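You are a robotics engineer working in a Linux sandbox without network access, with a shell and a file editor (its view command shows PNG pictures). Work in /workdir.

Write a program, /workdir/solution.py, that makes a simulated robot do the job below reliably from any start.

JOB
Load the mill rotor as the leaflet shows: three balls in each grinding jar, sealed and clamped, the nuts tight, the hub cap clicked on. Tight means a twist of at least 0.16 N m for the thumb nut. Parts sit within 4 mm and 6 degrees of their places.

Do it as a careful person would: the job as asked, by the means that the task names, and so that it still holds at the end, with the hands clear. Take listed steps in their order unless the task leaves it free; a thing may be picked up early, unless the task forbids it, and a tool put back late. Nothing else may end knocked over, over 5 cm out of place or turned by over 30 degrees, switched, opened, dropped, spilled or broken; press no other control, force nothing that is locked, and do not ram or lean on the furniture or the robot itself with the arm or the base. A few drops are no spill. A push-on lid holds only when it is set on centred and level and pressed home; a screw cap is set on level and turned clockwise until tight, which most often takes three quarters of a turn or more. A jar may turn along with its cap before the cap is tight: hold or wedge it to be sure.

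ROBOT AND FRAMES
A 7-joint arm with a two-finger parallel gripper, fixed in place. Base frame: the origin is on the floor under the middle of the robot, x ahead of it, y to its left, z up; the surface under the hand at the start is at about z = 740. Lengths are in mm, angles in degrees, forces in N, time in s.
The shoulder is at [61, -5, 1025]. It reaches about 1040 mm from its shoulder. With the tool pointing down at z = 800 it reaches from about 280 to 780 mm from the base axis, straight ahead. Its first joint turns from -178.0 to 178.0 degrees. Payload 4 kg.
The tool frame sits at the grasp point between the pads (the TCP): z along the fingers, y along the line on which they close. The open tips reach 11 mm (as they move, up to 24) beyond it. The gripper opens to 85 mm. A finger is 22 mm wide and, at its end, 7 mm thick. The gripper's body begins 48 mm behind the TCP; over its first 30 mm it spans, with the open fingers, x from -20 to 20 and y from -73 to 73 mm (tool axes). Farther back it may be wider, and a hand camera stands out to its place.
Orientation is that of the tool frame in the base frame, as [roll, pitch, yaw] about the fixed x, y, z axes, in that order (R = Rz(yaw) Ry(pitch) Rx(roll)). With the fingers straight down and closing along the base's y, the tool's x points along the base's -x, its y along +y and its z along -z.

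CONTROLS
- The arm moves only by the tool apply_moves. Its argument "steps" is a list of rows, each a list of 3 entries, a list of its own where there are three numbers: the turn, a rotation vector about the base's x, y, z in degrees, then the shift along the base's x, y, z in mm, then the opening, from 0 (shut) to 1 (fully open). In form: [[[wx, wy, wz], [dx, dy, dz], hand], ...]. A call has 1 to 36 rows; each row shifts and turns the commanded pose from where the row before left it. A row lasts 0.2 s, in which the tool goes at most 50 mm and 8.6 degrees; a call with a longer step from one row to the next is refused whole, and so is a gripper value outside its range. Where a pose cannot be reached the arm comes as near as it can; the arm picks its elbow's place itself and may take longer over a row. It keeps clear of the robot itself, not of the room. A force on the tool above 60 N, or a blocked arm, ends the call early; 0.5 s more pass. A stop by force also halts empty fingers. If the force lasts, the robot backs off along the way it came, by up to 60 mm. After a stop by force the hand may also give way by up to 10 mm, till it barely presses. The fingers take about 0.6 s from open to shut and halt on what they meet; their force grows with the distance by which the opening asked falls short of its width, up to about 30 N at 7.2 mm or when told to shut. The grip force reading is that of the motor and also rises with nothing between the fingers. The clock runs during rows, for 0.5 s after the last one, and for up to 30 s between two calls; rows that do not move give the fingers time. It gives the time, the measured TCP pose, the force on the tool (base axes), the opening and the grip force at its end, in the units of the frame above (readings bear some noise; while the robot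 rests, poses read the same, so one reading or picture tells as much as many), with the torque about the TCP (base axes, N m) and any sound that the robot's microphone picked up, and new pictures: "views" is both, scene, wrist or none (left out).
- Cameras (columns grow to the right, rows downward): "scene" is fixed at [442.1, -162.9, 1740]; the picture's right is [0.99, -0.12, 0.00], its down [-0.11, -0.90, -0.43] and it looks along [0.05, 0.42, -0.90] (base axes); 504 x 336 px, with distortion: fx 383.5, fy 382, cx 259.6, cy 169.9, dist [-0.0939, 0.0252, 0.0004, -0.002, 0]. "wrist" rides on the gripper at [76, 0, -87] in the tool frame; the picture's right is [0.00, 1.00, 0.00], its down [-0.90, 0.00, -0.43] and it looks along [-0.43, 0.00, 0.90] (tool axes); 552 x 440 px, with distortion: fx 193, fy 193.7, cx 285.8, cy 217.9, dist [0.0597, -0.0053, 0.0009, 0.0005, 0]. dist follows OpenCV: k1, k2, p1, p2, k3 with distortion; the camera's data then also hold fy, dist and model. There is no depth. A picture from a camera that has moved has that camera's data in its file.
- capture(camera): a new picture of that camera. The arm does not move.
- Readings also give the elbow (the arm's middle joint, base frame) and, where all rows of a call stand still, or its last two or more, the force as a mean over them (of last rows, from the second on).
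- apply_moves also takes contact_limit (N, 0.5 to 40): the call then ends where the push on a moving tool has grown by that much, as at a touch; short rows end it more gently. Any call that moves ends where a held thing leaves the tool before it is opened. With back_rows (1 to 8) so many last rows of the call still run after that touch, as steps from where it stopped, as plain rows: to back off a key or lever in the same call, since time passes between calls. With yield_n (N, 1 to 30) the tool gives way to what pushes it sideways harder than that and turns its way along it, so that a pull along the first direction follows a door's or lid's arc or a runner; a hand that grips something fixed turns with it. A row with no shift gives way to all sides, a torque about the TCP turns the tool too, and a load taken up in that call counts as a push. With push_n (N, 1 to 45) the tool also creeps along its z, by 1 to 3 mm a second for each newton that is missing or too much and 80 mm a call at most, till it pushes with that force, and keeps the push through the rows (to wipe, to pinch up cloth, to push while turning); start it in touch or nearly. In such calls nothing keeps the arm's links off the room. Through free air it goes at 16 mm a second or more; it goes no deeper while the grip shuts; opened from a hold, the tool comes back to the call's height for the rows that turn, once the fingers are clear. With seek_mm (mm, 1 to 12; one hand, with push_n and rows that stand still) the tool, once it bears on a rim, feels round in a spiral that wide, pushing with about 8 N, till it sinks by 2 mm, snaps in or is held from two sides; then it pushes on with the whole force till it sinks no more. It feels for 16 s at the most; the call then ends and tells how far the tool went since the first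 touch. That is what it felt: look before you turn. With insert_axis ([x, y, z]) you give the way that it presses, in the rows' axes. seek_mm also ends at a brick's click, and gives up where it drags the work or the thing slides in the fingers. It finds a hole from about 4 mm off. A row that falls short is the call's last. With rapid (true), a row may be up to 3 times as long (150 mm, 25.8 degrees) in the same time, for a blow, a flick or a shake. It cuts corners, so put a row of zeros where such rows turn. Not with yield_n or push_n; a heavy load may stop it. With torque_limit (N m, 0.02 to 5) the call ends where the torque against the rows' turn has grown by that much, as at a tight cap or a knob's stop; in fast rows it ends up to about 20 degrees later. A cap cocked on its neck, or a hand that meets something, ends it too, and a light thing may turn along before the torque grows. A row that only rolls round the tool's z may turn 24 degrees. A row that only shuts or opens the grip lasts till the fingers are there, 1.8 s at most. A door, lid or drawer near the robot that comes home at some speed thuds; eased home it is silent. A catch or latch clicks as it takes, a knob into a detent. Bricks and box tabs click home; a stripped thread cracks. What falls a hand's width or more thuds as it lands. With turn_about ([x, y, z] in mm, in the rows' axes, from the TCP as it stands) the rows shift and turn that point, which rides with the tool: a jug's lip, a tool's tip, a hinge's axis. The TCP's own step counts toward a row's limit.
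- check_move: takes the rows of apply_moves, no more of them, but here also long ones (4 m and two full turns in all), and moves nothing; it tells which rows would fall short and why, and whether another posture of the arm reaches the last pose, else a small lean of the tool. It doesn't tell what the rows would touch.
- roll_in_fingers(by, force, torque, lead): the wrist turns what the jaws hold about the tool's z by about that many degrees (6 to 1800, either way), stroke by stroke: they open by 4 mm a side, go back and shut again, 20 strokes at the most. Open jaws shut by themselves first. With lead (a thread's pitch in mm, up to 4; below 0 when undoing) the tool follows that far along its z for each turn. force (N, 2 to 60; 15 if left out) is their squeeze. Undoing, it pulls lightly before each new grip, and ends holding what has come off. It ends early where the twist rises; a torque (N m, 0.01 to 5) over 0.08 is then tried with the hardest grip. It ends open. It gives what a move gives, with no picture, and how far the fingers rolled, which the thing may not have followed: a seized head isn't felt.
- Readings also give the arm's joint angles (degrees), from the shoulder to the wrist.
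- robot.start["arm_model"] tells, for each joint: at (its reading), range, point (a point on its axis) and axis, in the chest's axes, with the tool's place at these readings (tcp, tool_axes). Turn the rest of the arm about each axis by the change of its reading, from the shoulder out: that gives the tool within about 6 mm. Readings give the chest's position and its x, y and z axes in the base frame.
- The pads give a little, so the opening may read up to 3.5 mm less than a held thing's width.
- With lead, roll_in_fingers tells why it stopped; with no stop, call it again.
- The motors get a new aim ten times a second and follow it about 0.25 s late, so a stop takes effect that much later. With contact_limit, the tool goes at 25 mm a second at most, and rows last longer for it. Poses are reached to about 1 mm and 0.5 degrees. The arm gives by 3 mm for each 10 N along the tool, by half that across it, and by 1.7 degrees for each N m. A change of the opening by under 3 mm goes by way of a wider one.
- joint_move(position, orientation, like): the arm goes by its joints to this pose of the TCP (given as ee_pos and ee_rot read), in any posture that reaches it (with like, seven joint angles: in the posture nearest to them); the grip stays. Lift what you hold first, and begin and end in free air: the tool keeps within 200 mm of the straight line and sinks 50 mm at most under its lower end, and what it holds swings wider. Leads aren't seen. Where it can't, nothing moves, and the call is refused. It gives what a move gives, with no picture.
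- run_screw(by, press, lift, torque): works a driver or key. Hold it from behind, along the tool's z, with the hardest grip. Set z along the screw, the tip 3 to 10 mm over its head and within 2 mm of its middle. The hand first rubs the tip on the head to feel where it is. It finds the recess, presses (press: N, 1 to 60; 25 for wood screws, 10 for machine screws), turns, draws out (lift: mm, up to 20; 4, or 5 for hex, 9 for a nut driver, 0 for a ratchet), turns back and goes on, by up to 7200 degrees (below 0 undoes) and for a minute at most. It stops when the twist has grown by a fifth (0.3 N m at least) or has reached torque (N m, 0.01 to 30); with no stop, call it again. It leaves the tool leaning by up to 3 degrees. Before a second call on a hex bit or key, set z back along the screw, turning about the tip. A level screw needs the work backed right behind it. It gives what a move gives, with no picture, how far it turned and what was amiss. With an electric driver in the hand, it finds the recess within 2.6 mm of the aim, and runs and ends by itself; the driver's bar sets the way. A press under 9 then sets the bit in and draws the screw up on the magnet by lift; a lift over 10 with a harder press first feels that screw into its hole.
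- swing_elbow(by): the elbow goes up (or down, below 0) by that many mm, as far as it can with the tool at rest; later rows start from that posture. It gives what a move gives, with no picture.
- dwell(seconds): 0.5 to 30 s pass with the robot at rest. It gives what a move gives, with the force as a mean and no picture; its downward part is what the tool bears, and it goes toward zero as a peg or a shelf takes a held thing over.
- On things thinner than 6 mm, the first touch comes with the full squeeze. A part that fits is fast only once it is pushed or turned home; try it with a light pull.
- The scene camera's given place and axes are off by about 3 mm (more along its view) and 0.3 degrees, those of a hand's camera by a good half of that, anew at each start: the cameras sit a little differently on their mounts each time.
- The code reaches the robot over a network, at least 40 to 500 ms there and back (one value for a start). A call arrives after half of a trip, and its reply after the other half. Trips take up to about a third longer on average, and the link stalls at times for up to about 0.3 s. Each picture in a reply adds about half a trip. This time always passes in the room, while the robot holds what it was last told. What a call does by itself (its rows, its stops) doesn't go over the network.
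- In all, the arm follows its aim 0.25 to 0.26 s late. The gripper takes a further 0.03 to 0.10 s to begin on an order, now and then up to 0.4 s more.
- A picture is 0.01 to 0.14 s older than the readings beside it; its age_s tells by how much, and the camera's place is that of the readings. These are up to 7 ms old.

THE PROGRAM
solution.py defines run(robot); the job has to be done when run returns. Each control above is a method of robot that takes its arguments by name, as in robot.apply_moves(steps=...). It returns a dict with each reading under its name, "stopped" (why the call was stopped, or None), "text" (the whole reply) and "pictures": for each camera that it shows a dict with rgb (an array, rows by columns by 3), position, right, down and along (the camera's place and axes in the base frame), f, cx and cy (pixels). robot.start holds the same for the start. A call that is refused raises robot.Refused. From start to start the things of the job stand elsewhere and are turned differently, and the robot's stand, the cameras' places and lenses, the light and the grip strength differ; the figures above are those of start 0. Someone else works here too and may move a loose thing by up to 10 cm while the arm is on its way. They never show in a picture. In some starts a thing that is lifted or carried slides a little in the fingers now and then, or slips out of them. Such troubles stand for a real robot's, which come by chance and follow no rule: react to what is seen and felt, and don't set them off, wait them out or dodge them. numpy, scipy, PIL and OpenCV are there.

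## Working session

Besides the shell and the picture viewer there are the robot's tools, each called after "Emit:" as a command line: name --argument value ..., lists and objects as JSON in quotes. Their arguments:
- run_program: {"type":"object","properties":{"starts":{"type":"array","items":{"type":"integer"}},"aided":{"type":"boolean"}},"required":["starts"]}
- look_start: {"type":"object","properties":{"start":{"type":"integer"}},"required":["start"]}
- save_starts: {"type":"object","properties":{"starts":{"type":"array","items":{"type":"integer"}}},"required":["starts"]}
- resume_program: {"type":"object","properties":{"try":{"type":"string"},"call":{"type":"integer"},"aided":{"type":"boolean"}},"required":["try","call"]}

Start 0 reads:
time_s: 0.0
ee_pos: [382.5, 203.8, 1091.4]
ee_rot: [-180.0, 0.1, 180.0]
ft_force: [0.0, 0.6, 0.2]
ft_torque: [0.0, 0.0, 0.01]
finger_gap: 85.3
gripper_force: 0.1
joint angles: [7.7, 11.6, -30.5, 86.8, 5.9, 83.1, 141.6]
elbow: [140.8, 1.1, 1437.9]
chest position: [-0.0, 0.0, 1024.9]
chest axes: [[1.0, 0.0, 0.0], [0.0, 1.0, 0.0], [0.0, 0.0, 1.0]]
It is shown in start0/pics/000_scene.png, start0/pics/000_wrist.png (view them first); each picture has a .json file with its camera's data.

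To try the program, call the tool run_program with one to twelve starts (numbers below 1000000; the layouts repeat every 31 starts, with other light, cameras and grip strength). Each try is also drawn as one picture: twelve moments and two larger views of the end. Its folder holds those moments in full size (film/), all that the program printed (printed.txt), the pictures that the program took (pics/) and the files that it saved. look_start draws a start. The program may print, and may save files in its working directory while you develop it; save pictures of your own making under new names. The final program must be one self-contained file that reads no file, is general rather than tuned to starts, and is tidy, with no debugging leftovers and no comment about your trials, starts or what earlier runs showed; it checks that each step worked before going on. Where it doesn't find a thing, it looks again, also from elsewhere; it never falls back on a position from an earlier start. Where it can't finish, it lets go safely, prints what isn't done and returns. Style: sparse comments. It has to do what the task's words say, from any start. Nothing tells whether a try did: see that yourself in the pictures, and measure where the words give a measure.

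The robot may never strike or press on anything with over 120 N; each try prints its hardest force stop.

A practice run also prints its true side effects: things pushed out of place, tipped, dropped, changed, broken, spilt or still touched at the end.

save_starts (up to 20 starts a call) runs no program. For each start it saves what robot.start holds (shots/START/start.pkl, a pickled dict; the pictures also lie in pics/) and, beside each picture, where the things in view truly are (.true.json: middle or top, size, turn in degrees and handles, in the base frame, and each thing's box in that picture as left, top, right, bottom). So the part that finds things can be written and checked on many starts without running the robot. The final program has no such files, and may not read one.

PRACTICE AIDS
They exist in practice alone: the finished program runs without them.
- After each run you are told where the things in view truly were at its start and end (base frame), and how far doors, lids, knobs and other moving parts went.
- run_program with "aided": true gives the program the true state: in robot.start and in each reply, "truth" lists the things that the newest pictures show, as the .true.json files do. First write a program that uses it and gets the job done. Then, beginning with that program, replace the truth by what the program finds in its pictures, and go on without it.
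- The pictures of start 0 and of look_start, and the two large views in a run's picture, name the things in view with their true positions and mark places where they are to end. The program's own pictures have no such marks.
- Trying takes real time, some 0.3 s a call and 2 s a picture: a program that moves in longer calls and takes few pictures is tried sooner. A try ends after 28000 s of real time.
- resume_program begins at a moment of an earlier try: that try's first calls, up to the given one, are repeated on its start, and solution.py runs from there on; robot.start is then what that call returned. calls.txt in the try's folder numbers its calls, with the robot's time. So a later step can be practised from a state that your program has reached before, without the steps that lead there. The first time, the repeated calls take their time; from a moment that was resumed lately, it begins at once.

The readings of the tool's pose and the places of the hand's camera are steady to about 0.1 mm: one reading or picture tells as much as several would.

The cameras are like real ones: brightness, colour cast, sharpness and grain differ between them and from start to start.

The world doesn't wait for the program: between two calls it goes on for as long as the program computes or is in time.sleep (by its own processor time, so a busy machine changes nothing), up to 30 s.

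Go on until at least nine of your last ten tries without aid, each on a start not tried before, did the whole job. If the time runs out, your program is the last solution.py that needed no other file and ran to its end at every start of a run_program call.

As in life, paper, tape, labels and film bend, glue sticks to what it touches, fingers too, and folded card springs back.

```bash
cd /workdir && ls -laR . | head -50 && cat start0/pics/*.json; nproc; python3 -c "import cv2, scipy, numpy; print(cv2.__version__, scipy.__version__, numpy.__version__)"
```

```text
.:
total 16
drwxr-xr-x  4 agent agent 4096 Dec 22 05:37 .
drwxr-xr-x 22 root  root  4096 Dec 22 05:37 ..
drwxr-xr-x  2 agent agent 4096 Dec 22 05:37 pics
drwxr-xr-x  3 agent agent 4096 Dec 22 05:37 start0

./pics:
total 8
drwxr-xr-x 2 agent agent 4096 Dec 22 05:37 .
drwxr-xr-x 4 agent agent 4096 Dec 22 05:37 ..

./start0:
total 12
drwxr-xr-x 3 agent agent 4096 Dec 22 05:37 .
drwxr-xr-x 4 agent agent 4096 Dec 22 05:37 ..
drwxr-xr-x 2 agent agent 4096 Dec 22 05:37 pics

./start0/pics:
total 600
drwxr-xr-x 2 agent agent   4096 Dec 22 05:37 .
drwxr-xr-x 3 agent agent   4096 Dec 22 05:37 ..
-rw-r--r-- 1 agent agent    273 Jan  1  1970 000_scene.json
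-rw-r--r-- 1 agent agent 260790 Jan  1  1970 000_scene.png
-rw-r--r-- 1 agent agent    267 Jan  1  1970 000_wrist.json
-rw-r--r-- 1 agent agent 333893 Jan  1  1970 000_wrist.png
{"position": [442.1, -162.9, 1740.0], "right": [0.9922, -0.125, 0.0], "down": [-0.113, -0.8968, -0.4277], "along": [0.0535, 0.4243, -0.9039], "f": 383.5, "cx": 259.6, "cy": 169.9, "fy": 382.0, "dist": [-0.0939, 0.0252, 0.0004, -0.002, 0], "model": "radial", "age_s": 0.082}{"position": [305.0, 202.8, 1178.6], "right": [-0.0, 1.0, 0.0009], "down": [0.902, -0.0004, 0.4318], "along": [0.4318, 0.0008, -0.902], "f": 193.0, "cx": 285.8, "cy": 217.9, "fy": 193.7, "dist": [0.0597, -0.0053, 0.0009, 0.0005, 0], "model": "radial", "age_s": 0.099}2
4.12.0 1.16.1 2.3.5
```

View /workdir/start0/pics/000_scene.png

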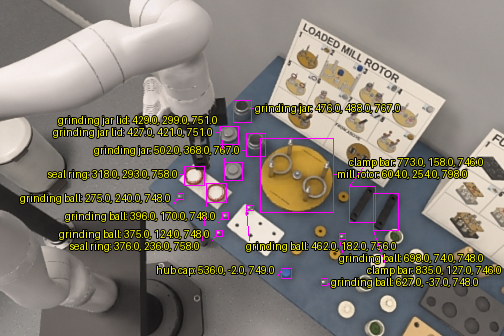

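View /workdir/start0/pics/000_wrist.png

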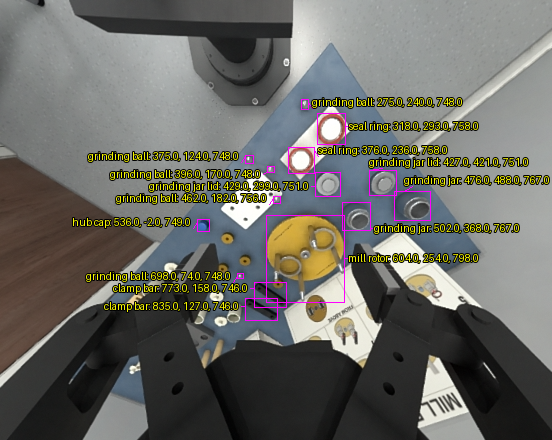

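Emit:
save_starts --starts '[0,1,2,3,4,5,6,7,8,9,10,11,12,13,14,15,16,17,18,19]'

```text
shots/0: start.pkl, pics/000_scene.true.json, pics/000_wrist.true.json
shots/1: start.pkl, pics/000_scene.true.json, pics/000_wrist.true.json
shots/2: start.pkl, pics/000_scene.true.json, pics/000_wrist.true.json
shots/3: start.pkl, pics/000_scene.true.json, pics/000_wrist.true.json
shots/4: start.pkl, pics/000_scene.true.json, pics/000_wrist.true.json
shots/5: start.pkl, pics/000_scene.true.json, pics/000_wrist.true.json
shots/6: start.pkl, pics/000_scene.true.json, pics/000_wrist.true.json
shots/7: start.pkl, pics/000_scene.true.json, pics/000_wrist.true.json
shots/8: start.pkl, pics/000_scene.true.json, pics/000_wrist.true.json
shots/9: start.pkl, pics/000_scene.true.json, pics/000_wrist.true.json
shots/10: start.pkl, pics/000_scene.true.json, pics/000_wrist.true.json
shots/11: start.pkl, pics/000_scene.true.json, pics/000_wrist.true.json
shots/12: start.pkl, pics/000_scene.true.json, pics/000_wrist.true.json
shots/13: start.pkl, pics/000_scene.true.json, pics/000_wrist.true.json
shots/14: start.pkl, pics/000_scene.true.json, pics/000_wrist.true.json
shots/15: start.pkl, pics/000_scene.true.json, pics/000_wrist.true.json
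shots/16: start.pkl, pics/000_scene.true.json, pics/000_wrist.true.json
shots/17: start.pkl, pics/000_scene.true.json, pics/000_wrist.true.json
shots/18: start.pkl, pics/000_scene.true.json, pics/000_wrist.true.json
shots/19: start.pkl, pics/000_scene.true.json, pics/000_wrist.true.json
```

```bash
cd /workdir && ls -R shots/0; cat shots/0/pics/000_scene.true.json; echo; cat shots/0/pics/000_wrist.true.json; python3 -c "
import pickle
d=pickle.load(open('shots/0/start.pkl','rb'))
for k,v in d.items():
    if k!='pictures': print(k,':',v)
for c,p in d['pictures'].items():
    print(c,{k:(v if k!='rgb' else v.shape) for k,v in p.items()})
"
```

```text
shots/0:
pics
start.pkl

shots/0/pics:
000_scene.json
000_scene.png
000_scene.true.json
000_wrist.json
000_wrist.png
000_wrist.true.json
{"time_s": 0.0, "things": [{"name": "mill rotor", "centre": [604.0, 254.0, 798.0], "size": [200.0, 200.0, 116.0], "yaw": -45.0, "tilt": 0, "foot_top_z": [740.0, 856.0], "box": [260, 138, 333, 212]}, {"name": "grinding jar", "centre": [502.0, 368.0, 767.0], "size": [52.0, 52.0, 55.0], "yaw": -32.0, "tilt": 0, "foot_top_z": [740.0, 795.0], "box": [246, 133, 265, 156]}, {"name": "grinding ball", "centre": [462.0, 182.0, 756.0], "size": [16.0, 16.0, 16.0], "yaw": 24.0, "tilt": 0, "foot_top_z": [748.0, 764.0], "box": [246, 205, 253, 210]}, {"name": "grinding ball", "centre": [627.0, -37.0, 748.0], "size": [16.0, 16.0, 16.0], "yaw": -100.0, "tilt": 0, "foot_top_z": [740.0, 756.0], "box": [321, 278, 327, 285]}, {"name": "grinding ball", "centre": [396.0, 170.0, 748.0], "size": [16.0, 16.0, 16.0], "yaw": 114.0, "tilt": 0, "foot_top_z": [740.0, 756.0], "box": [222, 212, 228, 219]}, {"name": "seal ring", "centre": [318.0, 293.0, 758.0], "size": [54.0, 54.0, 5.0], "yaw": 45.0, "tilt": 0, "foot_top_z":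 [756.0, 761.0], "box": [184, 166, 204, 185]}, {"name": "grinding jar lid", "centre": [427.0, 421.0, 751.0], "size": [53.0, 53.0, 22.0], "yaw": 151.0, "tilt": 0, "foot_top_z": [740.0, 762.0], "box": [219, 126, 238, 144]}, {"name": "clamp bar", "centre": [773.0, 158.0, 746.0], "size": [22.0, 112.0, 12.0], "yaw": -42.0, "tilt": 0, "foot_top_z": [740.0, 752.0], "box": [349, 186, 375, 222]}, {"name": "grinding jar", "centre": [476.0, 488.0, 767.0], "size": [52.0, 52.0, 55.0], "yaw": 153.0, "tilt": 0, "foot_top_z": [740.0, 795.0], "box": [233, 100, 251, 122]}, {"name": "grinding ball", "centre": [275.0, 240.0, 748.0], "size": [16.0, 16.0, 16.0], "yaw": -86.0, "tilt": 0, "foot_top_z": [740.0, 756.0], "box": [177, 193, 183, 199]}, {"name": "grinding ball", "centre": [375.0, 124.0, 748.0], "size": [16.0, 16.0, 16.0], "yaw": 78.0, "tilt": 0, "foot_top_z": [740.0, 756.0], "box": [216, 230, 222, 236]}, {"name": "grinding ball", "centre": [698.0, 74.0, 748.0], "size": [16.0, 16.0, 16.0], "yaw": 172.0, "tilt": 0, "foot_top_z": [740.0, 756.0], "box": [339, 233, 345, 239]}, {"name": "seal ring", "centre": [376.0, 236.0, 758.0], "size": [54.0, 54.0, 5.0], "yaw": 45.0, "tilt": 0, "foot_top_z": [756.0, 761.0], "box": [206, 183, 226, 202]}, {"name": "grinding jar lid", "centre": [429.0, 299.0, 751.0], "size": [53.0, 53.0, 22.0], "yaw": -60.0, "tilt": 0, "foot_top_z": [740.0, 762.0], "box": [224, 162, 242, 180]}, {"name": "clamp bar", "centre": [835.0, 127.0, 746.0], "size": [22.0, 112.0, 12.0], "yaw": -39.0, "tilt": 0, "foot_top_z": [740.0, 752.0], "box": [373, 193, 398, 230]}, {"name": "hub cap", "centre": [536.0, -2.0, 749.0], "size": [24.0, 24.0, 18.0], "yaw": -54.0, "tilt": 0, "foot_top_z": [740.0, 758.0], "box": [281, 268, 291, 278]}]}
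{"time_s": 0.0, "things": [{"name": "mill rotor", "centre": [604.0, 254.0, 798.0], "size": [200.0, 200.0, 116.0], "yaw": -45.0, "tilt": 0, "foot_top_z": [740.0, 856.0], "box": [266, 215, 344, 302]}, {"name": "grinding jar", "centre": [502.0, 368.0, 767.0], "size": [52.0, 52.0, 55.0], "yaw": -32.0, "tilt": 0, "foot_top_z": [740.0, 795.0], "box": [342, 202, 370, 230]}, {"name": "grinding ball", "centre": [462.0, 182.0, 756.0], "size": [16.0, 16.0, 16.0], "yaw": 24.0, "tilt": 0, "foot_top_z": [748.0, 764.0], "box": [273, 196, 280, 203]}, {"name": "grinding ball", "centre": [627.0, -37.0, 748.0], "size": [16.0, 16.0, 16.0], "yaw": -100.0, "tilt": 0, "foot_top_z": [740.0, 756.0]}, {"name": "grinding ball", "centre": [396.0, 170.0, 748.0], "size": [16.0, 16.0, 16.0], "yaw": 114.0, "tilt": 0, "foot_top_z": [740.0, 756.0], "box": [267, 166, 274, 172]}, {"name": "seal ring", "centre": [318.0, 293.0, 758.0], "size": [54.0, 54.0, 5.0], "yaw": 45.0, "tilt": 0, "foot_top_z": [756.0, 761.0], "box": [317, 113, 345, 144]}, {"name": "grinding jar lid", "centre": [427.0, 421.0, 751.0], "size": [53.0, 53.0, 22.0], "yaw": 151.0, "tilt": 0, "foot_top_z": [740.0, 762.0], "box": [369, 170, 396, 195]}, {"name": "clamp bar", "centre": [773.0, 158.0, 746.0], "size": [22.0, 112.0, 12.0], "yaw": -42.0, "tilt": 0, "foot_top_z": [740.0, 752.0], "box": [254, 282, 286, 307]}, {"name": "grinding jar", "centre": [476.0, 488.0, 767.0], "size": [52.0, 52.0, 55.0], "yaw": 153.0, "tilt": 0, "foot_top_z": [740.0, 795.0], "box": [394, 191, 430, 220]}, {"name": "grinding ball", "centre": [275.0, 240.0, 748.0], "size": [16.0, 16.0, 16.0], "yaw": -86.0, "tilt": 0, "foot_top_z": [740.0, 756.0], "box": [301, 99, 308, 109]}, {"name": "grinding ball", "centre": [375.0, 124.0, 748.0], "size": [16.0, 16.0, 16.0], "yaw":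 78.0, "tilt": 0, "foot_top_z": [740.0, 756.0], "box": [245, 155, 253, 163]}, {"name": "grinding ball", "centre": [698.0, 74.0, 748.0], "size": [16.0, 16.0, 16.0], "yaw": 172.0, "tilt": 0, "foot_top_z": [740.0, 756.0], "box": [237, 273, 243, 278]}, {"name": "seal ring", "centre": [376.0, 236.0, 758.0], "size": [54.0, 54.0, 5.0], "yaw": 45.0, "tilt": 0, "foot_top_z": [756.0, 761.0], "box": [288, 147, 314, 173]}, {"name": "grinding jar lid", "centre": [429.0, 299.0, 751.0], "size": [53.0, 53.0, 22.0], "yaw": -60.0, "tilt": 0, "foot_top_z": [740.0, 762.0], "box": [315, 172, 340, 196]}, {"name": "clamp bar", "centre": [835.0, 127.0, 746.0], "size": [22.0, 112.0, 12.0], "yaw": -39.0, "tilt": 0, "foot_top_z": [740.0, 752.0], "box": [245, 298, 277, 320]}, {"name": "hub cap", "centre": [536.0, -2.0, 749.0], "size": [24.0, 24.0, 18.0], "yaw": -54.0, "tilt": 0, "foot_top_z": [740.0, 758.0], "box": [197, 219, 209, 231]}]}stopped : None
text : time_s: 0.0
ee_pos: [382.5, 203.8, 1091.4]
ee_rot: [-180.0, 0.1, 180.0]
ft_force: [0.0, 0.6, 0.2]
ft_torque: [0.0, 0.0, 0.01]
finger_gap: 85.3
gripper_force: 0.1
joint angles: [7.7, 11.6, -30.5, 86.8, 5.9, 83.1, 141.6]
elbow: [140.8, 1.1, 1437.9]
chest position: [-0.0, 0.0, 1024.9]
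chest axes: [[1.0, 0.0, 0.0], [0.0, 1.0, 0.0], [0.0, 0.0, 1.0]]
time_s : 0.0
ee_pos : [382.5, 203.8, 1091.4]
ee_rot : [-180.0, 0.1, 180.0]
ft_force : [0.0, 0.6, 0.2]
ft_torque : [0.0, 0.0, 0.01]
finger_gap : 85.3
gripper_force : 0.1
joint angles : [7.7, 11.6, -30.5, 86.8, 5.9, 83.1, 141.6]
elbow : [140.8, 1.1, 1437.9]
chest position : [-0.0, 0.0, 1024.9]
chest axes : [[1.0, 0.0, 0.0], [0.0, 1.0, 0.0], [0.0, 0.0, 1.0]]
arm_model : {'at': [7.73, 11.6, -30.46, 86.82, 5.9, 83.12, 141.61], 'range': [[-175.0, 175.0], [-126.0, 126.0], [-175.0, 175.0], [2.0, 145.0], [-175.0, 175.0], [-117.0, 117.0], [-175.0, 175.0]], 'point': [[60.0, 0.0, -128.4], [60.7, -5.3, 0.0], [103.5, -6.0, 206.1], [141.5, 4.8, 412.8], [299.9, 138.3, 388.7], [382.2, 203.7, 376.1], [382.3, 203.9, 208.7]], 'axis': [[0.0, 0.0, 1.0], [-0.1345, 0.9909, 0.0], [-0.1992, -0.027, -0.9796], [-0.608, 0.7873, 0.1019], [-0.7784, -0.6165, 0.1187], [-0.6209, 0.7839, -0.0002], [-0.0009, -0.0004, 1.0]], 'slides': [False, False, False, False, False, False, False], 'tcp': [382.4, 204.0, 66.6], 'tool_axes': [[-1.0, 0.0002, -0.0009], [0.0002, 1.0, 0.0004], [0.0009, 0.0004, -1.0]]}
scene {'position': array([ 442.1, -162.9, 1740. ]), 'right': array([ 0.9922, -0.125 ,  0.    ]), 'down': array([-0.113 , -0.8968, -0.4277]), 'along': array([ 0.0535,  0.4243, -0.9039]), 'f': 383.5, 'cx': 259.6, 'cy': 169.9, 'fy': 382.0, 'dist': array([-0.0939,  0.0252,  0.0004, -0.002 ,  0.    ]), 'model': 'radial', 'age_s': 0.082, 'rgb': (336, 504, 3)}
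wrist {'position': array([ 305. ,  202.8, 1178.6]), 'right': array([-0.e+00,  1.e+00,  9.e-04]), 'down': array([ 9.020e-01, -4.000e-04,  4.318e-01]), 'along': array([ 4.318e-01,  8.000e-04, -9.020e-01]), 'f': 193.0, 'cx': 285.8, 'cy': 217.9, 'fy': 193.7, 'dist': array([ 0.0597, -0.0053,  0.0009,  0.0005,  0.    ]), 'model': 'radial', 'age_s': 0.099, 'rgb': (440, 552, 3)}
```

Emit:
save_starts --starts '[20,21,22,23,24,25,26,27,28,29,30]'

```text
shots/20: start.pkl, pics/000_scene.true.json, pics/000_wrist.true.json
shots/21: start.pkl, pics/000_scene.true.json, pics/000_wrist.true.json
shots/22: start.pkl, pics/000_scene.true.json, pics/000_wrist.true.json
shots/23: start.pkl, pics/000_scene.true.json, pics/000_wrist.true.json
shots/24: start.pkl, pics/000_scene.true.json, pics/000_wrist.true.json
shots/25: start.pkl, pics/000_scene.true.json, pics/000_wrist.true.json
shots/26: start.pkl, pics/000_scene.true.json, pics/000_wrist.true.json
shots/27: start.pkl, pics/000_scene.true.json, pics/000_wrist.true.json
shots/28: start.pkl, pics/000_scene.true.json, pics/000_wrist.true.json
shots/29: start.pkl, pics/000_scene.true.json, pics/000_wrist.true.json
shots/30: start.pkl, pics/000_scene.true.json, pics/000_wrist.true.json
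```

```bash
cd /workdir && mkdir -p v && python3 -c "
import pickle,cv2,numpy as np
for grp in range(0,31,6):
    ims=[]
    for s in range(grp,min(grp+6,31)):
        d=pickle.load(open(f'shots/{s}/start.pkl','rb'))
        im=d['pictures']['scene']['rgb'][:,:,::-1].copy()
        im=cv2.resize(im,None,fx=1.6,fy=1.6,interpolation=cv2.INTER_CUBIC)
        cv2.putText(im,str(s),(5,25),0,1,(0,0,255),2)
        ims.append(im)
    while len(ims)<6: ims.append(ims[0]*0)
    cv2.imwrite(f'v/sc{grp}.png',np.vstack([np.hstack(ims[i:i+2]) for i in (0,2,4)]))
d=pickle.load(open(f'shots/0/start.pkl','rb'))
im=d['pictures']['scene']['rgb'][:,:,::-1].copy()
cv2.imwrite('v/a.png',cv2.resize(im[:,150:],None,fx=4,fy=4,interpolation=cv2.INTER_CUBIC))
"
```

```text
(no output)
```

View /workdir/v/a.png

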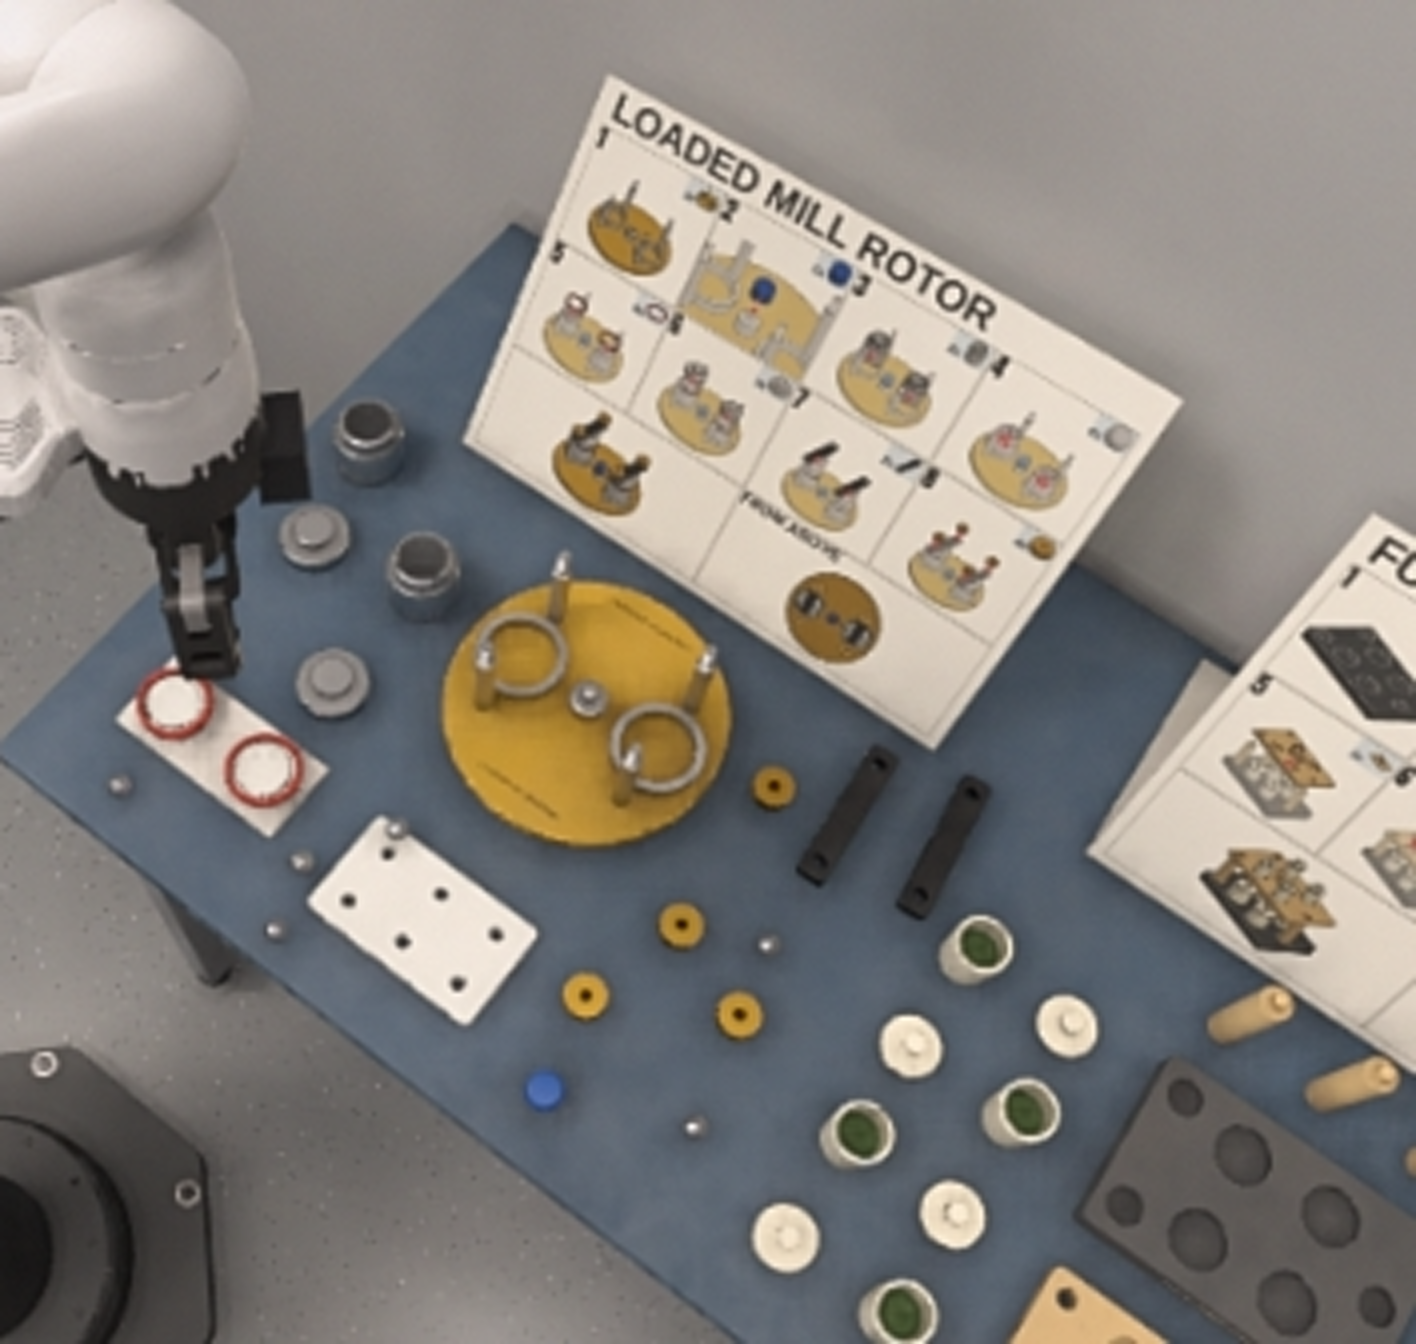

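View /workdir/v/sc0.png

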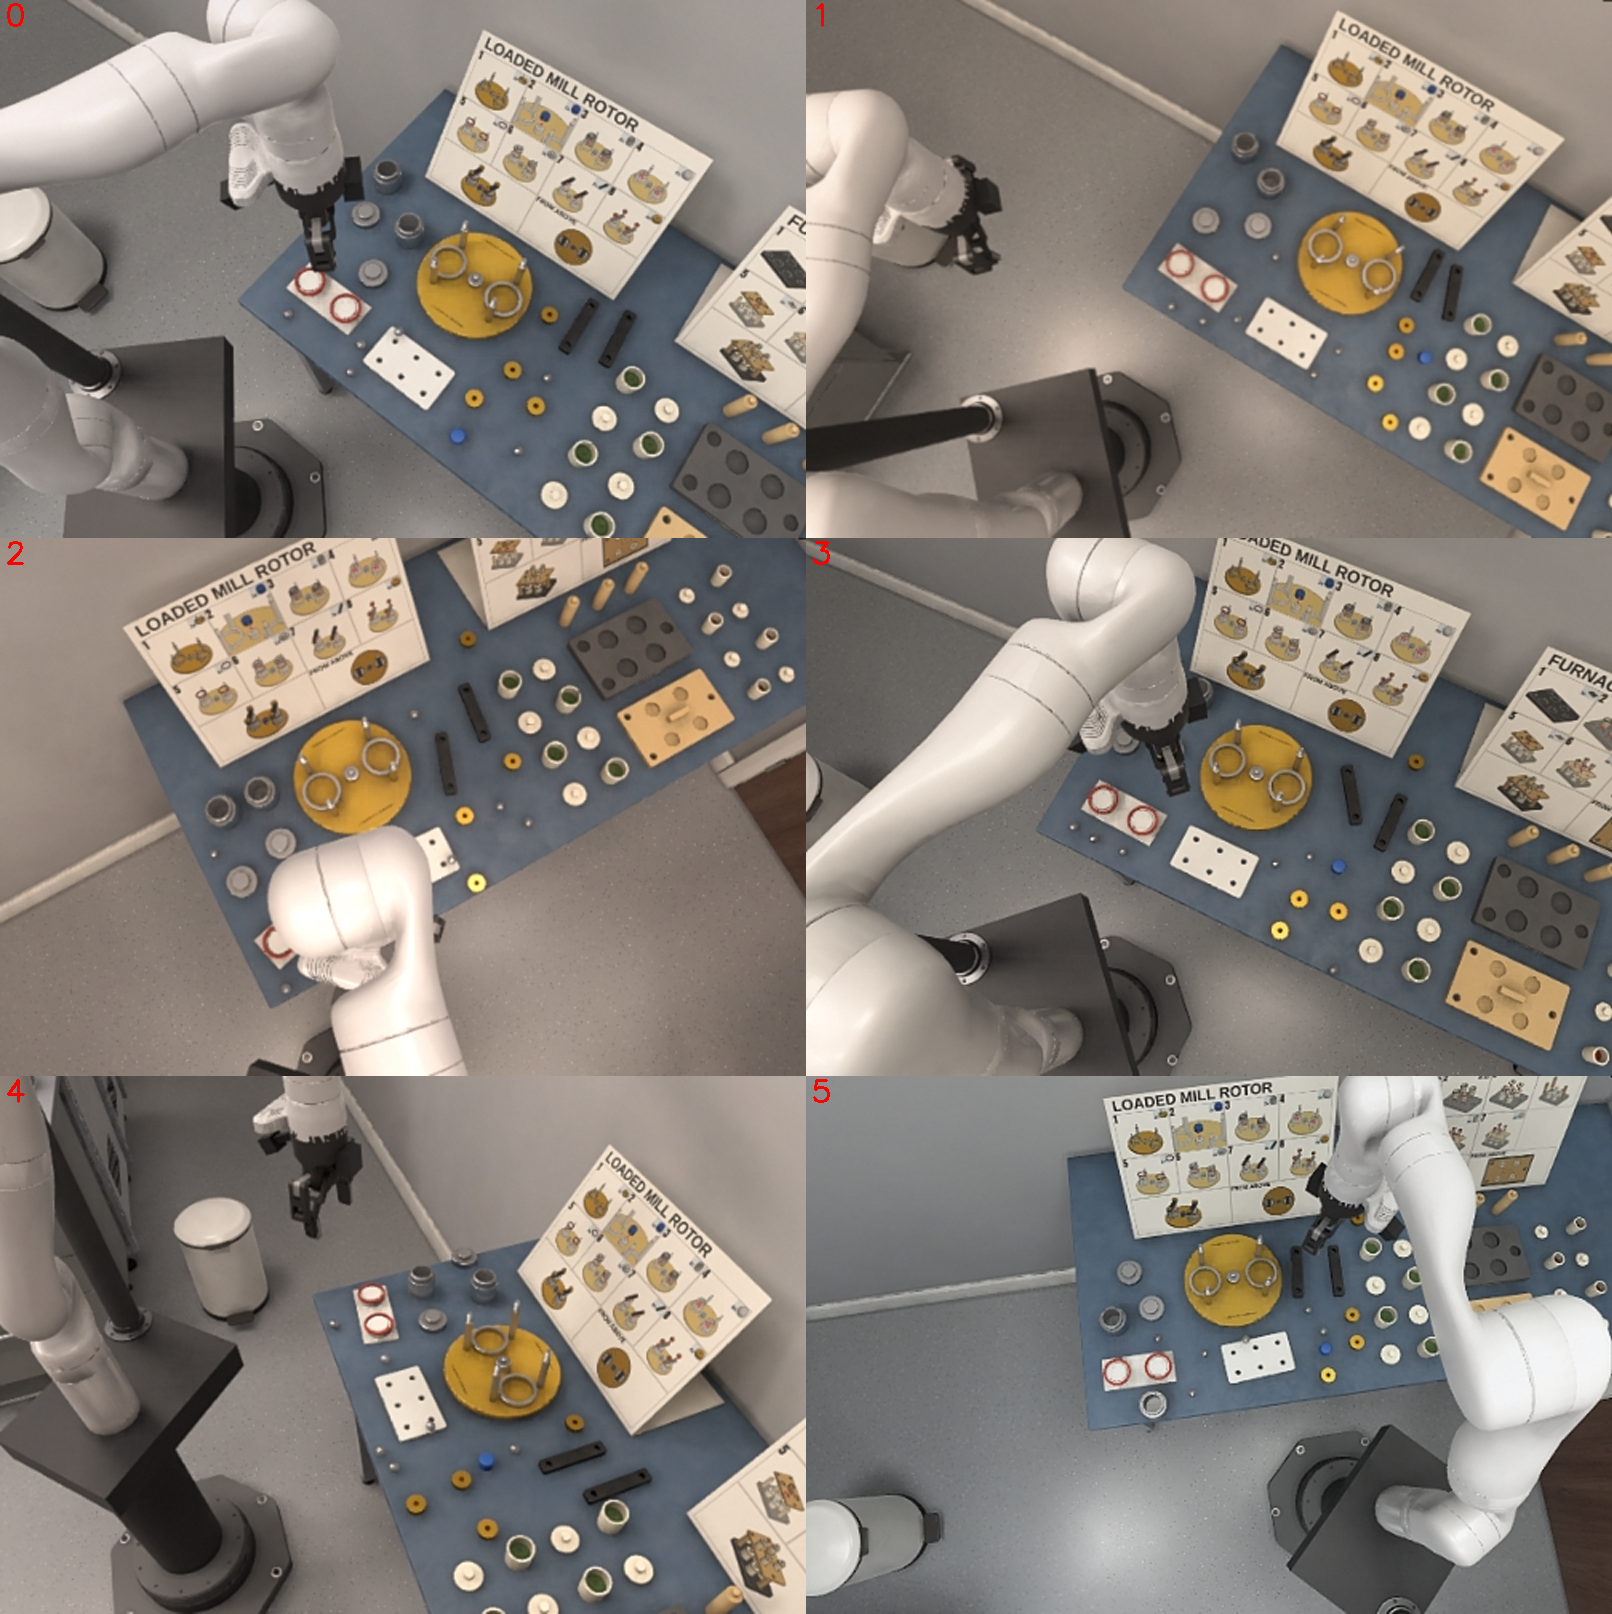

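View /workdir/v/sc6.png

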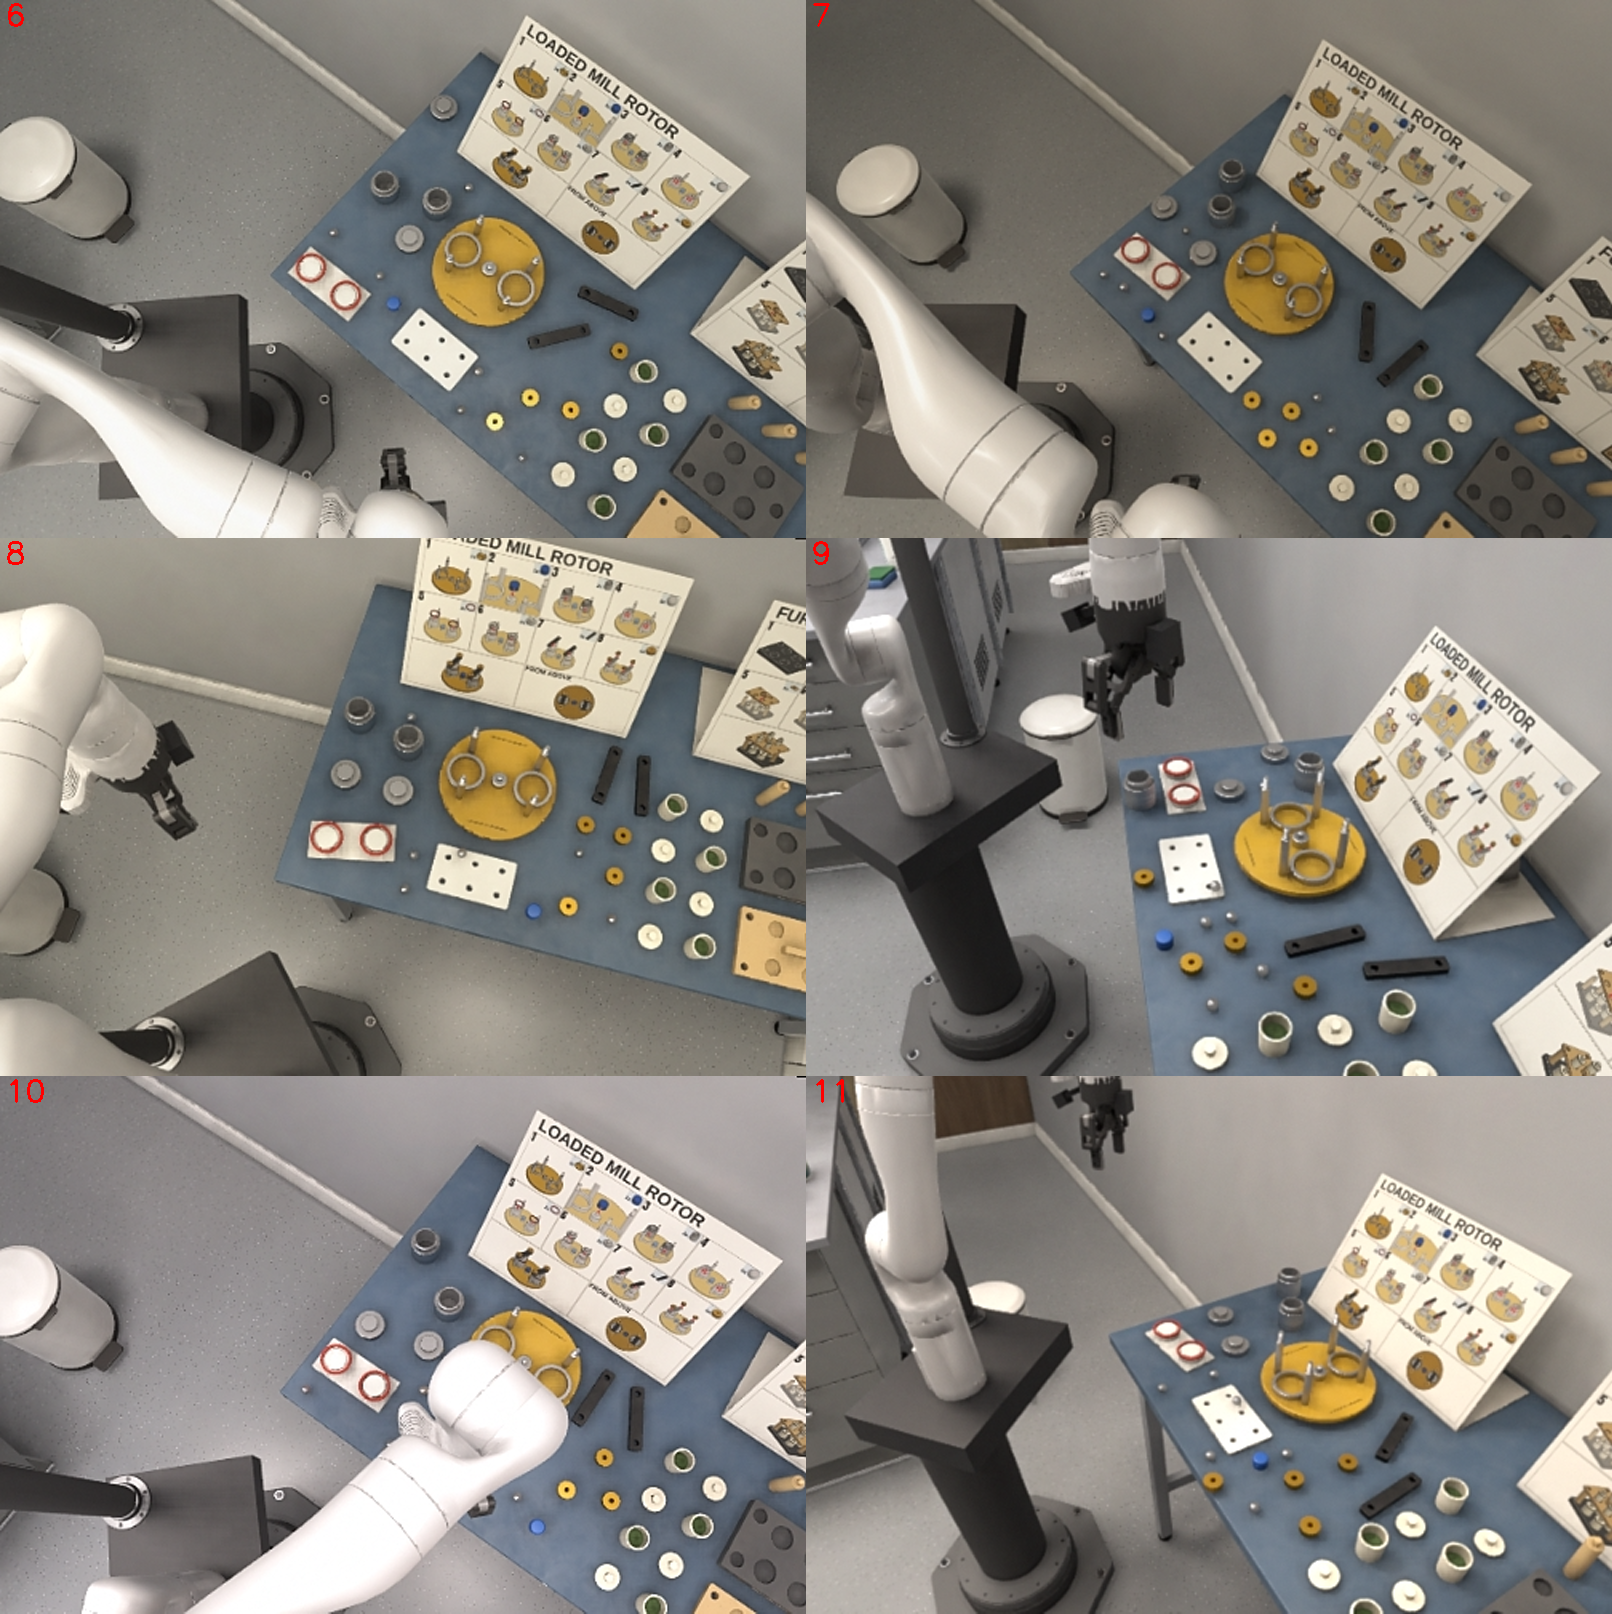

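```bash
cd /workdir && python3 -c "
import pickle,json,numpy as np
for s in range(31):
    d=pickle.load(open(f'shots/{s}/start.pkl','rb'))
    T={}
    for c in ('scene','wrist'):
        for t in json.load(open(f'shots/{s}/pics/000_{c}.true.json'))['things']:
            T[(t['name'],tuple(t['centre']))]=t
    r=[t for t in T.values() if t['name']=='mill rotor']
    names={}
    for t in T.values(): names[t['name']]=names.get(t['name'],0)+1
    rr=[np.hypot(*t['centre'][:2]) for t in T.values()]
    print(s,d['ee_pos'],d['ee_rot'],'rotor',[(t['centre'],t['yaw'],t['size']) for t in r],'r',int(min(rr)),int(max(rr)),list(names.values()),d['pictures']['scene']['position'],d['pictures']['scene']['rgb'].shape, d['pictures']['wrist']['f'],d['pictures']['wrist']['rgb'].shape)
"
```

```text
0 [382.5, 203.8, 1091.4] [-180.0, 0.1, 180.0] rotor [([604.0, 254.0, 798.0], -45.0, [200.0, 200.0, 116.0])] r 365 844 [1, 2, 6, 2, 2, 2, 1] [ 442.1 -162.9 1740. ] (336, 504, 3) 193.0 (440, 552, 3)
1 [139.7, 416.4, 1084.2] [180.0, 0.0, 180.0] rotor [([695.0, 294.0, 798.0], -43.0, [200.0, 200.0, 116.0])] r 451 899 [1, 2, 6, 2, 2, 2, 1] [ 403.1  159.3 1825. ] (336, 504, 3) 193.0 (440, 552, 3)
2 [439.6, 64.4, 1077.1] [-180.0, 0.1, 180.0] rotor [([664.0, 195.0, 798.0], -42.0, [200.0, 200.0, 116.0])] r 353 839 [1, 2, 6, 2, 2, 2, 1] [ 417.2   17.7 1800.7] (336, 504, 3) 193.0 (440, 552, 3)
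3 [370.8, 272.2, 1096.5] [-180.0, 0.0, 179.9] rotor [([522.0, 312.0, 798.0], -45.0, [200.0, 200.0, 116.0])] r 364 738 [1, 2, 6, 2, 2, 2, 1] [ 352.6  -11.6 1756.9] (336, 504, 3) 193.0 (440, 552, 3)
4 [343.7, 305.6, 1028.5] [-180.0, 0.0, 180.0] rotor [([627.0, 349.0, 798.0], -47.0, [200.0, 200.0, 116.0])] r 447 889 [1, 2, 6, 2, 2, 2, 1] [ 764.7 -304.1 1573.2] (336, 504, 3) 193.0 (440, 552, 3)
5 [473.4, -267.4, 1005.9] [-179.9, 0.1, -179.9] rotor [([592.0, -178.0, 798.0], -134.0, [200.0, 200.0, 116.0])] r 396 777 [1, 2, 6, 2, 2, 2, 1] [ 391.   136.7 1778. ] (336, 504, 3) 193.0 (440, 552, 3)
6 [437.6, -140.7, 1048.8] [180.0, 0.0, 180.0] rotor [([616.0, 217.0, 798.0], -42.0, [200.0, 200.0, 116.0])] r 389 840 [1, 2, 6, 2, 2, 2, 1] [ 471.6  -44.4 1835.9] (336, 504, 3) 193.0 (440, 552, 3)
7 [511.9, -182.6, 1045.4] [-180.0, 0.0, 180.0] rotor [([653.0, 249.0, 798.0], -45.0, [200.0, 200.0, 116.0])] r 424 874 [1, 2, 5, 2, 2, 2, 1, 1] [ 550.7 -145.9 1701.9] (336, 504, 3) 193.0 (440, 552, 3)
8 [187.6, 385.2, 1049.2] [-180.0, 0.0, -180.0] rotor [([628.0, 271.0, 798.0], -46.0, [200.0, 200.0, 116.0])] r 444 865 [1, 2, 6, 2, 2, 2, 1] [ 311.7   22.3 1758.1] (336, 504, 3) 193.0 (440, 552, 3)
9 [523.4, 63.8, 1036.5] [-180.0, 0.0, -180.0] rotor [([663.0, 242.0, 798.0], -45.0, [200.0, 200.0, 116.0])] r 427 893 [1, 2, 6, 2, 2, 2, 1] [ 960.9 -409.8 1409. ] (336, 504, 3) 193.0 (440, 552, 3)
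10 [490.6, 125.1, 1030.1] [180.0, 0.0, -180.0] rotor [([641.0, 290.0, 798.0], -47.0, [200.0, 200.0, 116.0])] r 411 834 [1, 2, 6, 2, 2, 2, 1] [ 417.9   45.6 1798.2] (336, 504, 3) 193.0 (440, 552, 3)
11 [219.9, 373.4, 1042.0] [-180.0, 0.0, -180.0] rotor [([678.0, 174.0, 798.0], -136.0, [200.0, 200.0, 116.0])] r 427 822 [1, 2, 6, 2, 2, 2, 1] [ 709.8 -554.6 1411.8] (336, 504, 3) 193.0 (440, 552, 3)
12 [471.9, -269.6, 1061.4] [-180.0, 0.0, 180.0] rotor [([699.0, 206.0, 798.0], -45.0, [200.0, 200.0, 116.0])] r 498 977 [1, 2, 5, 2, 2, 2, 1, 1] [ 387.2  -39.4 1806. ] (336, 504, 3) 193.0 (440, 552, 3)
13 [452.9, -47.5, 1027.7] [180.0, 0.0, -180.0] rotor [([517.0, 232.0, 798.0], -42.0, [200.0, 200.0, 116.0])] r 327 753 [1, 2, 5, 2, 1, 2, 1, 2] [ 574.8 -474.6 1599.2] (336, 504, 3) 193.0 (440, 552, 3)
14 [456.4, 54.4, 1066.1] [-180.0, 0.0, 180.0] rotor [([679.0, 191.0, 798.0], -43.0, [200.0, 200.0, 116.0])] r 390 945 [1, 2, 6, 2, 2, 2, 1] [ 826.7 -610.7 1530. ] (336, 504, 3) 193.0 (440, 552, 3)
15 [403.9, -150.2, 1095.9] [180.0, 0.0, -180.0] rotor [([632.0, 215.0, 798.0], -46.0, [200.0, 200.0, 116.0])] r 365 790 [1, 2, 6, 2, 2, 2, 1] [ 268.5  -15.5 1755. ] (336, 504, 3) 193.0 (440, 552, 3)
16 [374.2, 267.8, 1091.1] [180.0, 0.0, 179.9] rotor [([558.0, 215.0, 798.0], -48.0, [200.0, 200.0, 116.0])] r 365 751 [1, 2, 6, 2, 2, 2, 1] [ 552.4 -152.4 1726. ] (336, 504, 3) 193.0 (440, 552, 3)
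17 [441.9, 127.4, 1027.9] [-180.0, 0.0, -180.0] rotor [([663.0, 100.0, 798.0], -45.0, [200.0, 200.0, 116.0])] r 380 843 [1, 2, 6, 2, 2, 2, 1] [ 578.5 -729.4 1443. ] (336, 504, 3) 193.0 (440, 552, 3)
18 [538.4, -74.0, 997.7] [-180.0, 0.0, 180.0] rotor [([628.0, 277.0, 798.0], -45.0, [200.0, 200.0, 116.0])] r 390 818 [1, 2, 6, 2, 2, 2, 1] [ 546.3 -130.1 1777.2] (336, 504, 3) 193.0 (440, 552, 3)
19 [484.1, 43.3, 1050.0] [180.0, 0.0, 180.0] rotor [([557.0, 277.0, 798.0], -45.0, [200.0, 200.0, 116.0])] r 391 747 [1, 2, 6, 2, 2, 2, 1] [ 134.9  294.5 1735. ] (336, 504, 3) 193.0 (440, 552, 3)
20 [294.3, 353.4, 1063.3] [180.0, 0.0, 180.0] rotor [([567.0, 288.0, 798.0], -52.0, [200.0, 200.0, 116.0])] r 380 741 [1, 2, 6, 2, 2, 2, 1] [ 622.6 -486.9 1465.5] (336, 504, 3) 193.0 (440, 552, 3)
21 [331.6, 318.4, 1066.4] [-180.0, 0.0, -180.0] rotor [([651.0, 219.0, 798.0], -47.0, [200.0, 200.0, 116.0])] r 427 842 [1, 2, 6, 2, 2, 2, 1] [-189.8  371.9 1376.5] (336, 504, 3) 193.0 (440, 552, 3)
22 [457.6, 172.8, 1011.3] [-180.0, 0.0, -180.0] rotor [([719.0, 120.0, 798.0], -51.0, [200.0, 200.0, 116.0])] r 449 968 [1, 2, 5, 2, 2, 2, 1, 1] [ 481.5 -156.7 1788.5] (336, 504, 3) 193.0 (440, 552, 3)
23 [416.3, -195.2, 1085.8] [-180.0, 0.0, -180.0] rotor [([584.0, 244.0, 798.0], -48.0, [200.0, 200.0, 116.0])] r 376 870 [1, 2, 6, 2, 2, 2, 1] [ 280.5  -28.7 1764.7] (336, 504, 3) 193.0 (440, 552, 3)
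24 [175.5, 425.1, 1053.9] [180.0, 0.0, 180.0] rotor [([645.0, 289.0, 798.0], -45.0, [200.0, 200.0, 116.0])] r 429 827 [1, 2, 6, 2, 2, 2, 1] [ 326.2  -65.9 1789. ] (336, 504, 3) 193.0 (440, 552, 3)
25 [452.4, 82.3, 1087.2] [180.0, 0.0, 180.0] rotor [([674.0, 305.0, 798.0], -46.0, [200.0, 200.0, 116.0])] r 483 900 [1, 2, 6, 2, 2, 2, 1] [ 634.8  -34.8 1712.3] (336, 504, 3) 193.0 (440, 552, 3)
26 [344.3, 304.4, 1046.4] [179.9, 0.0, -180.0] rotor [([679.0, 230.0, 798.0], -49.0, [200.0, 200.0, 116.0])] r 408 852 [1, 2, 5, 2, 2, 2, 1, 1] [ 438.4  -45.5 1798.9] (336, 504, 3) 193.0 (440, 552, 3)
27 [445.9, -95.5, 1047.7] [180.0, 0.0, -180.0] rotor [([547.0, 177.0, 798.0], -98.0, [200.0, 200.0, 116.0])] r 326 752 [1, 2, 6, 2, 2, 2, 1] [  87.9  216.8 1735.6] (336, 504, 3) 193.0 (440, 552, 3)
28 [459.5, -5.9, 1024.9] [180.0, 0.0, 180.0] rotor [([515.0, 322.0, 798.0], -44.0, [200.0, 200.0, 116.0])] r 367 753 [1, 2, 6, 2, 2, 2, 1] [ 332.   151.6 1751.6] (336, 504, 3) 193.0 (440, 552, 3)
29 [434.5, 150.4, 1055.7] [180.0, 0.0, 180.0] rotor [([671.0, 118.0, 798.0], -42.0, [200.0, 200.0, 116.0])] r 395 833 [1, 2, 6, 2, 2, 2, 1] [ 504.4 -337.  1767.8] (336, 504, 3) 193.0 (440, 552, 3)
30 [454.7, -68.8, 1091.0] [180.0, 0.0, -180.0] rotor [([622.0, 230.0, 798.0], 47.0, [200.0, 200.0, 116.0])] r 362 747 [1, 2, 6, 2, 2, 2, 1] [ 335.7   63.3 1826.2] (336, 504, 3) 193.0 (440, 552, 3)
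```

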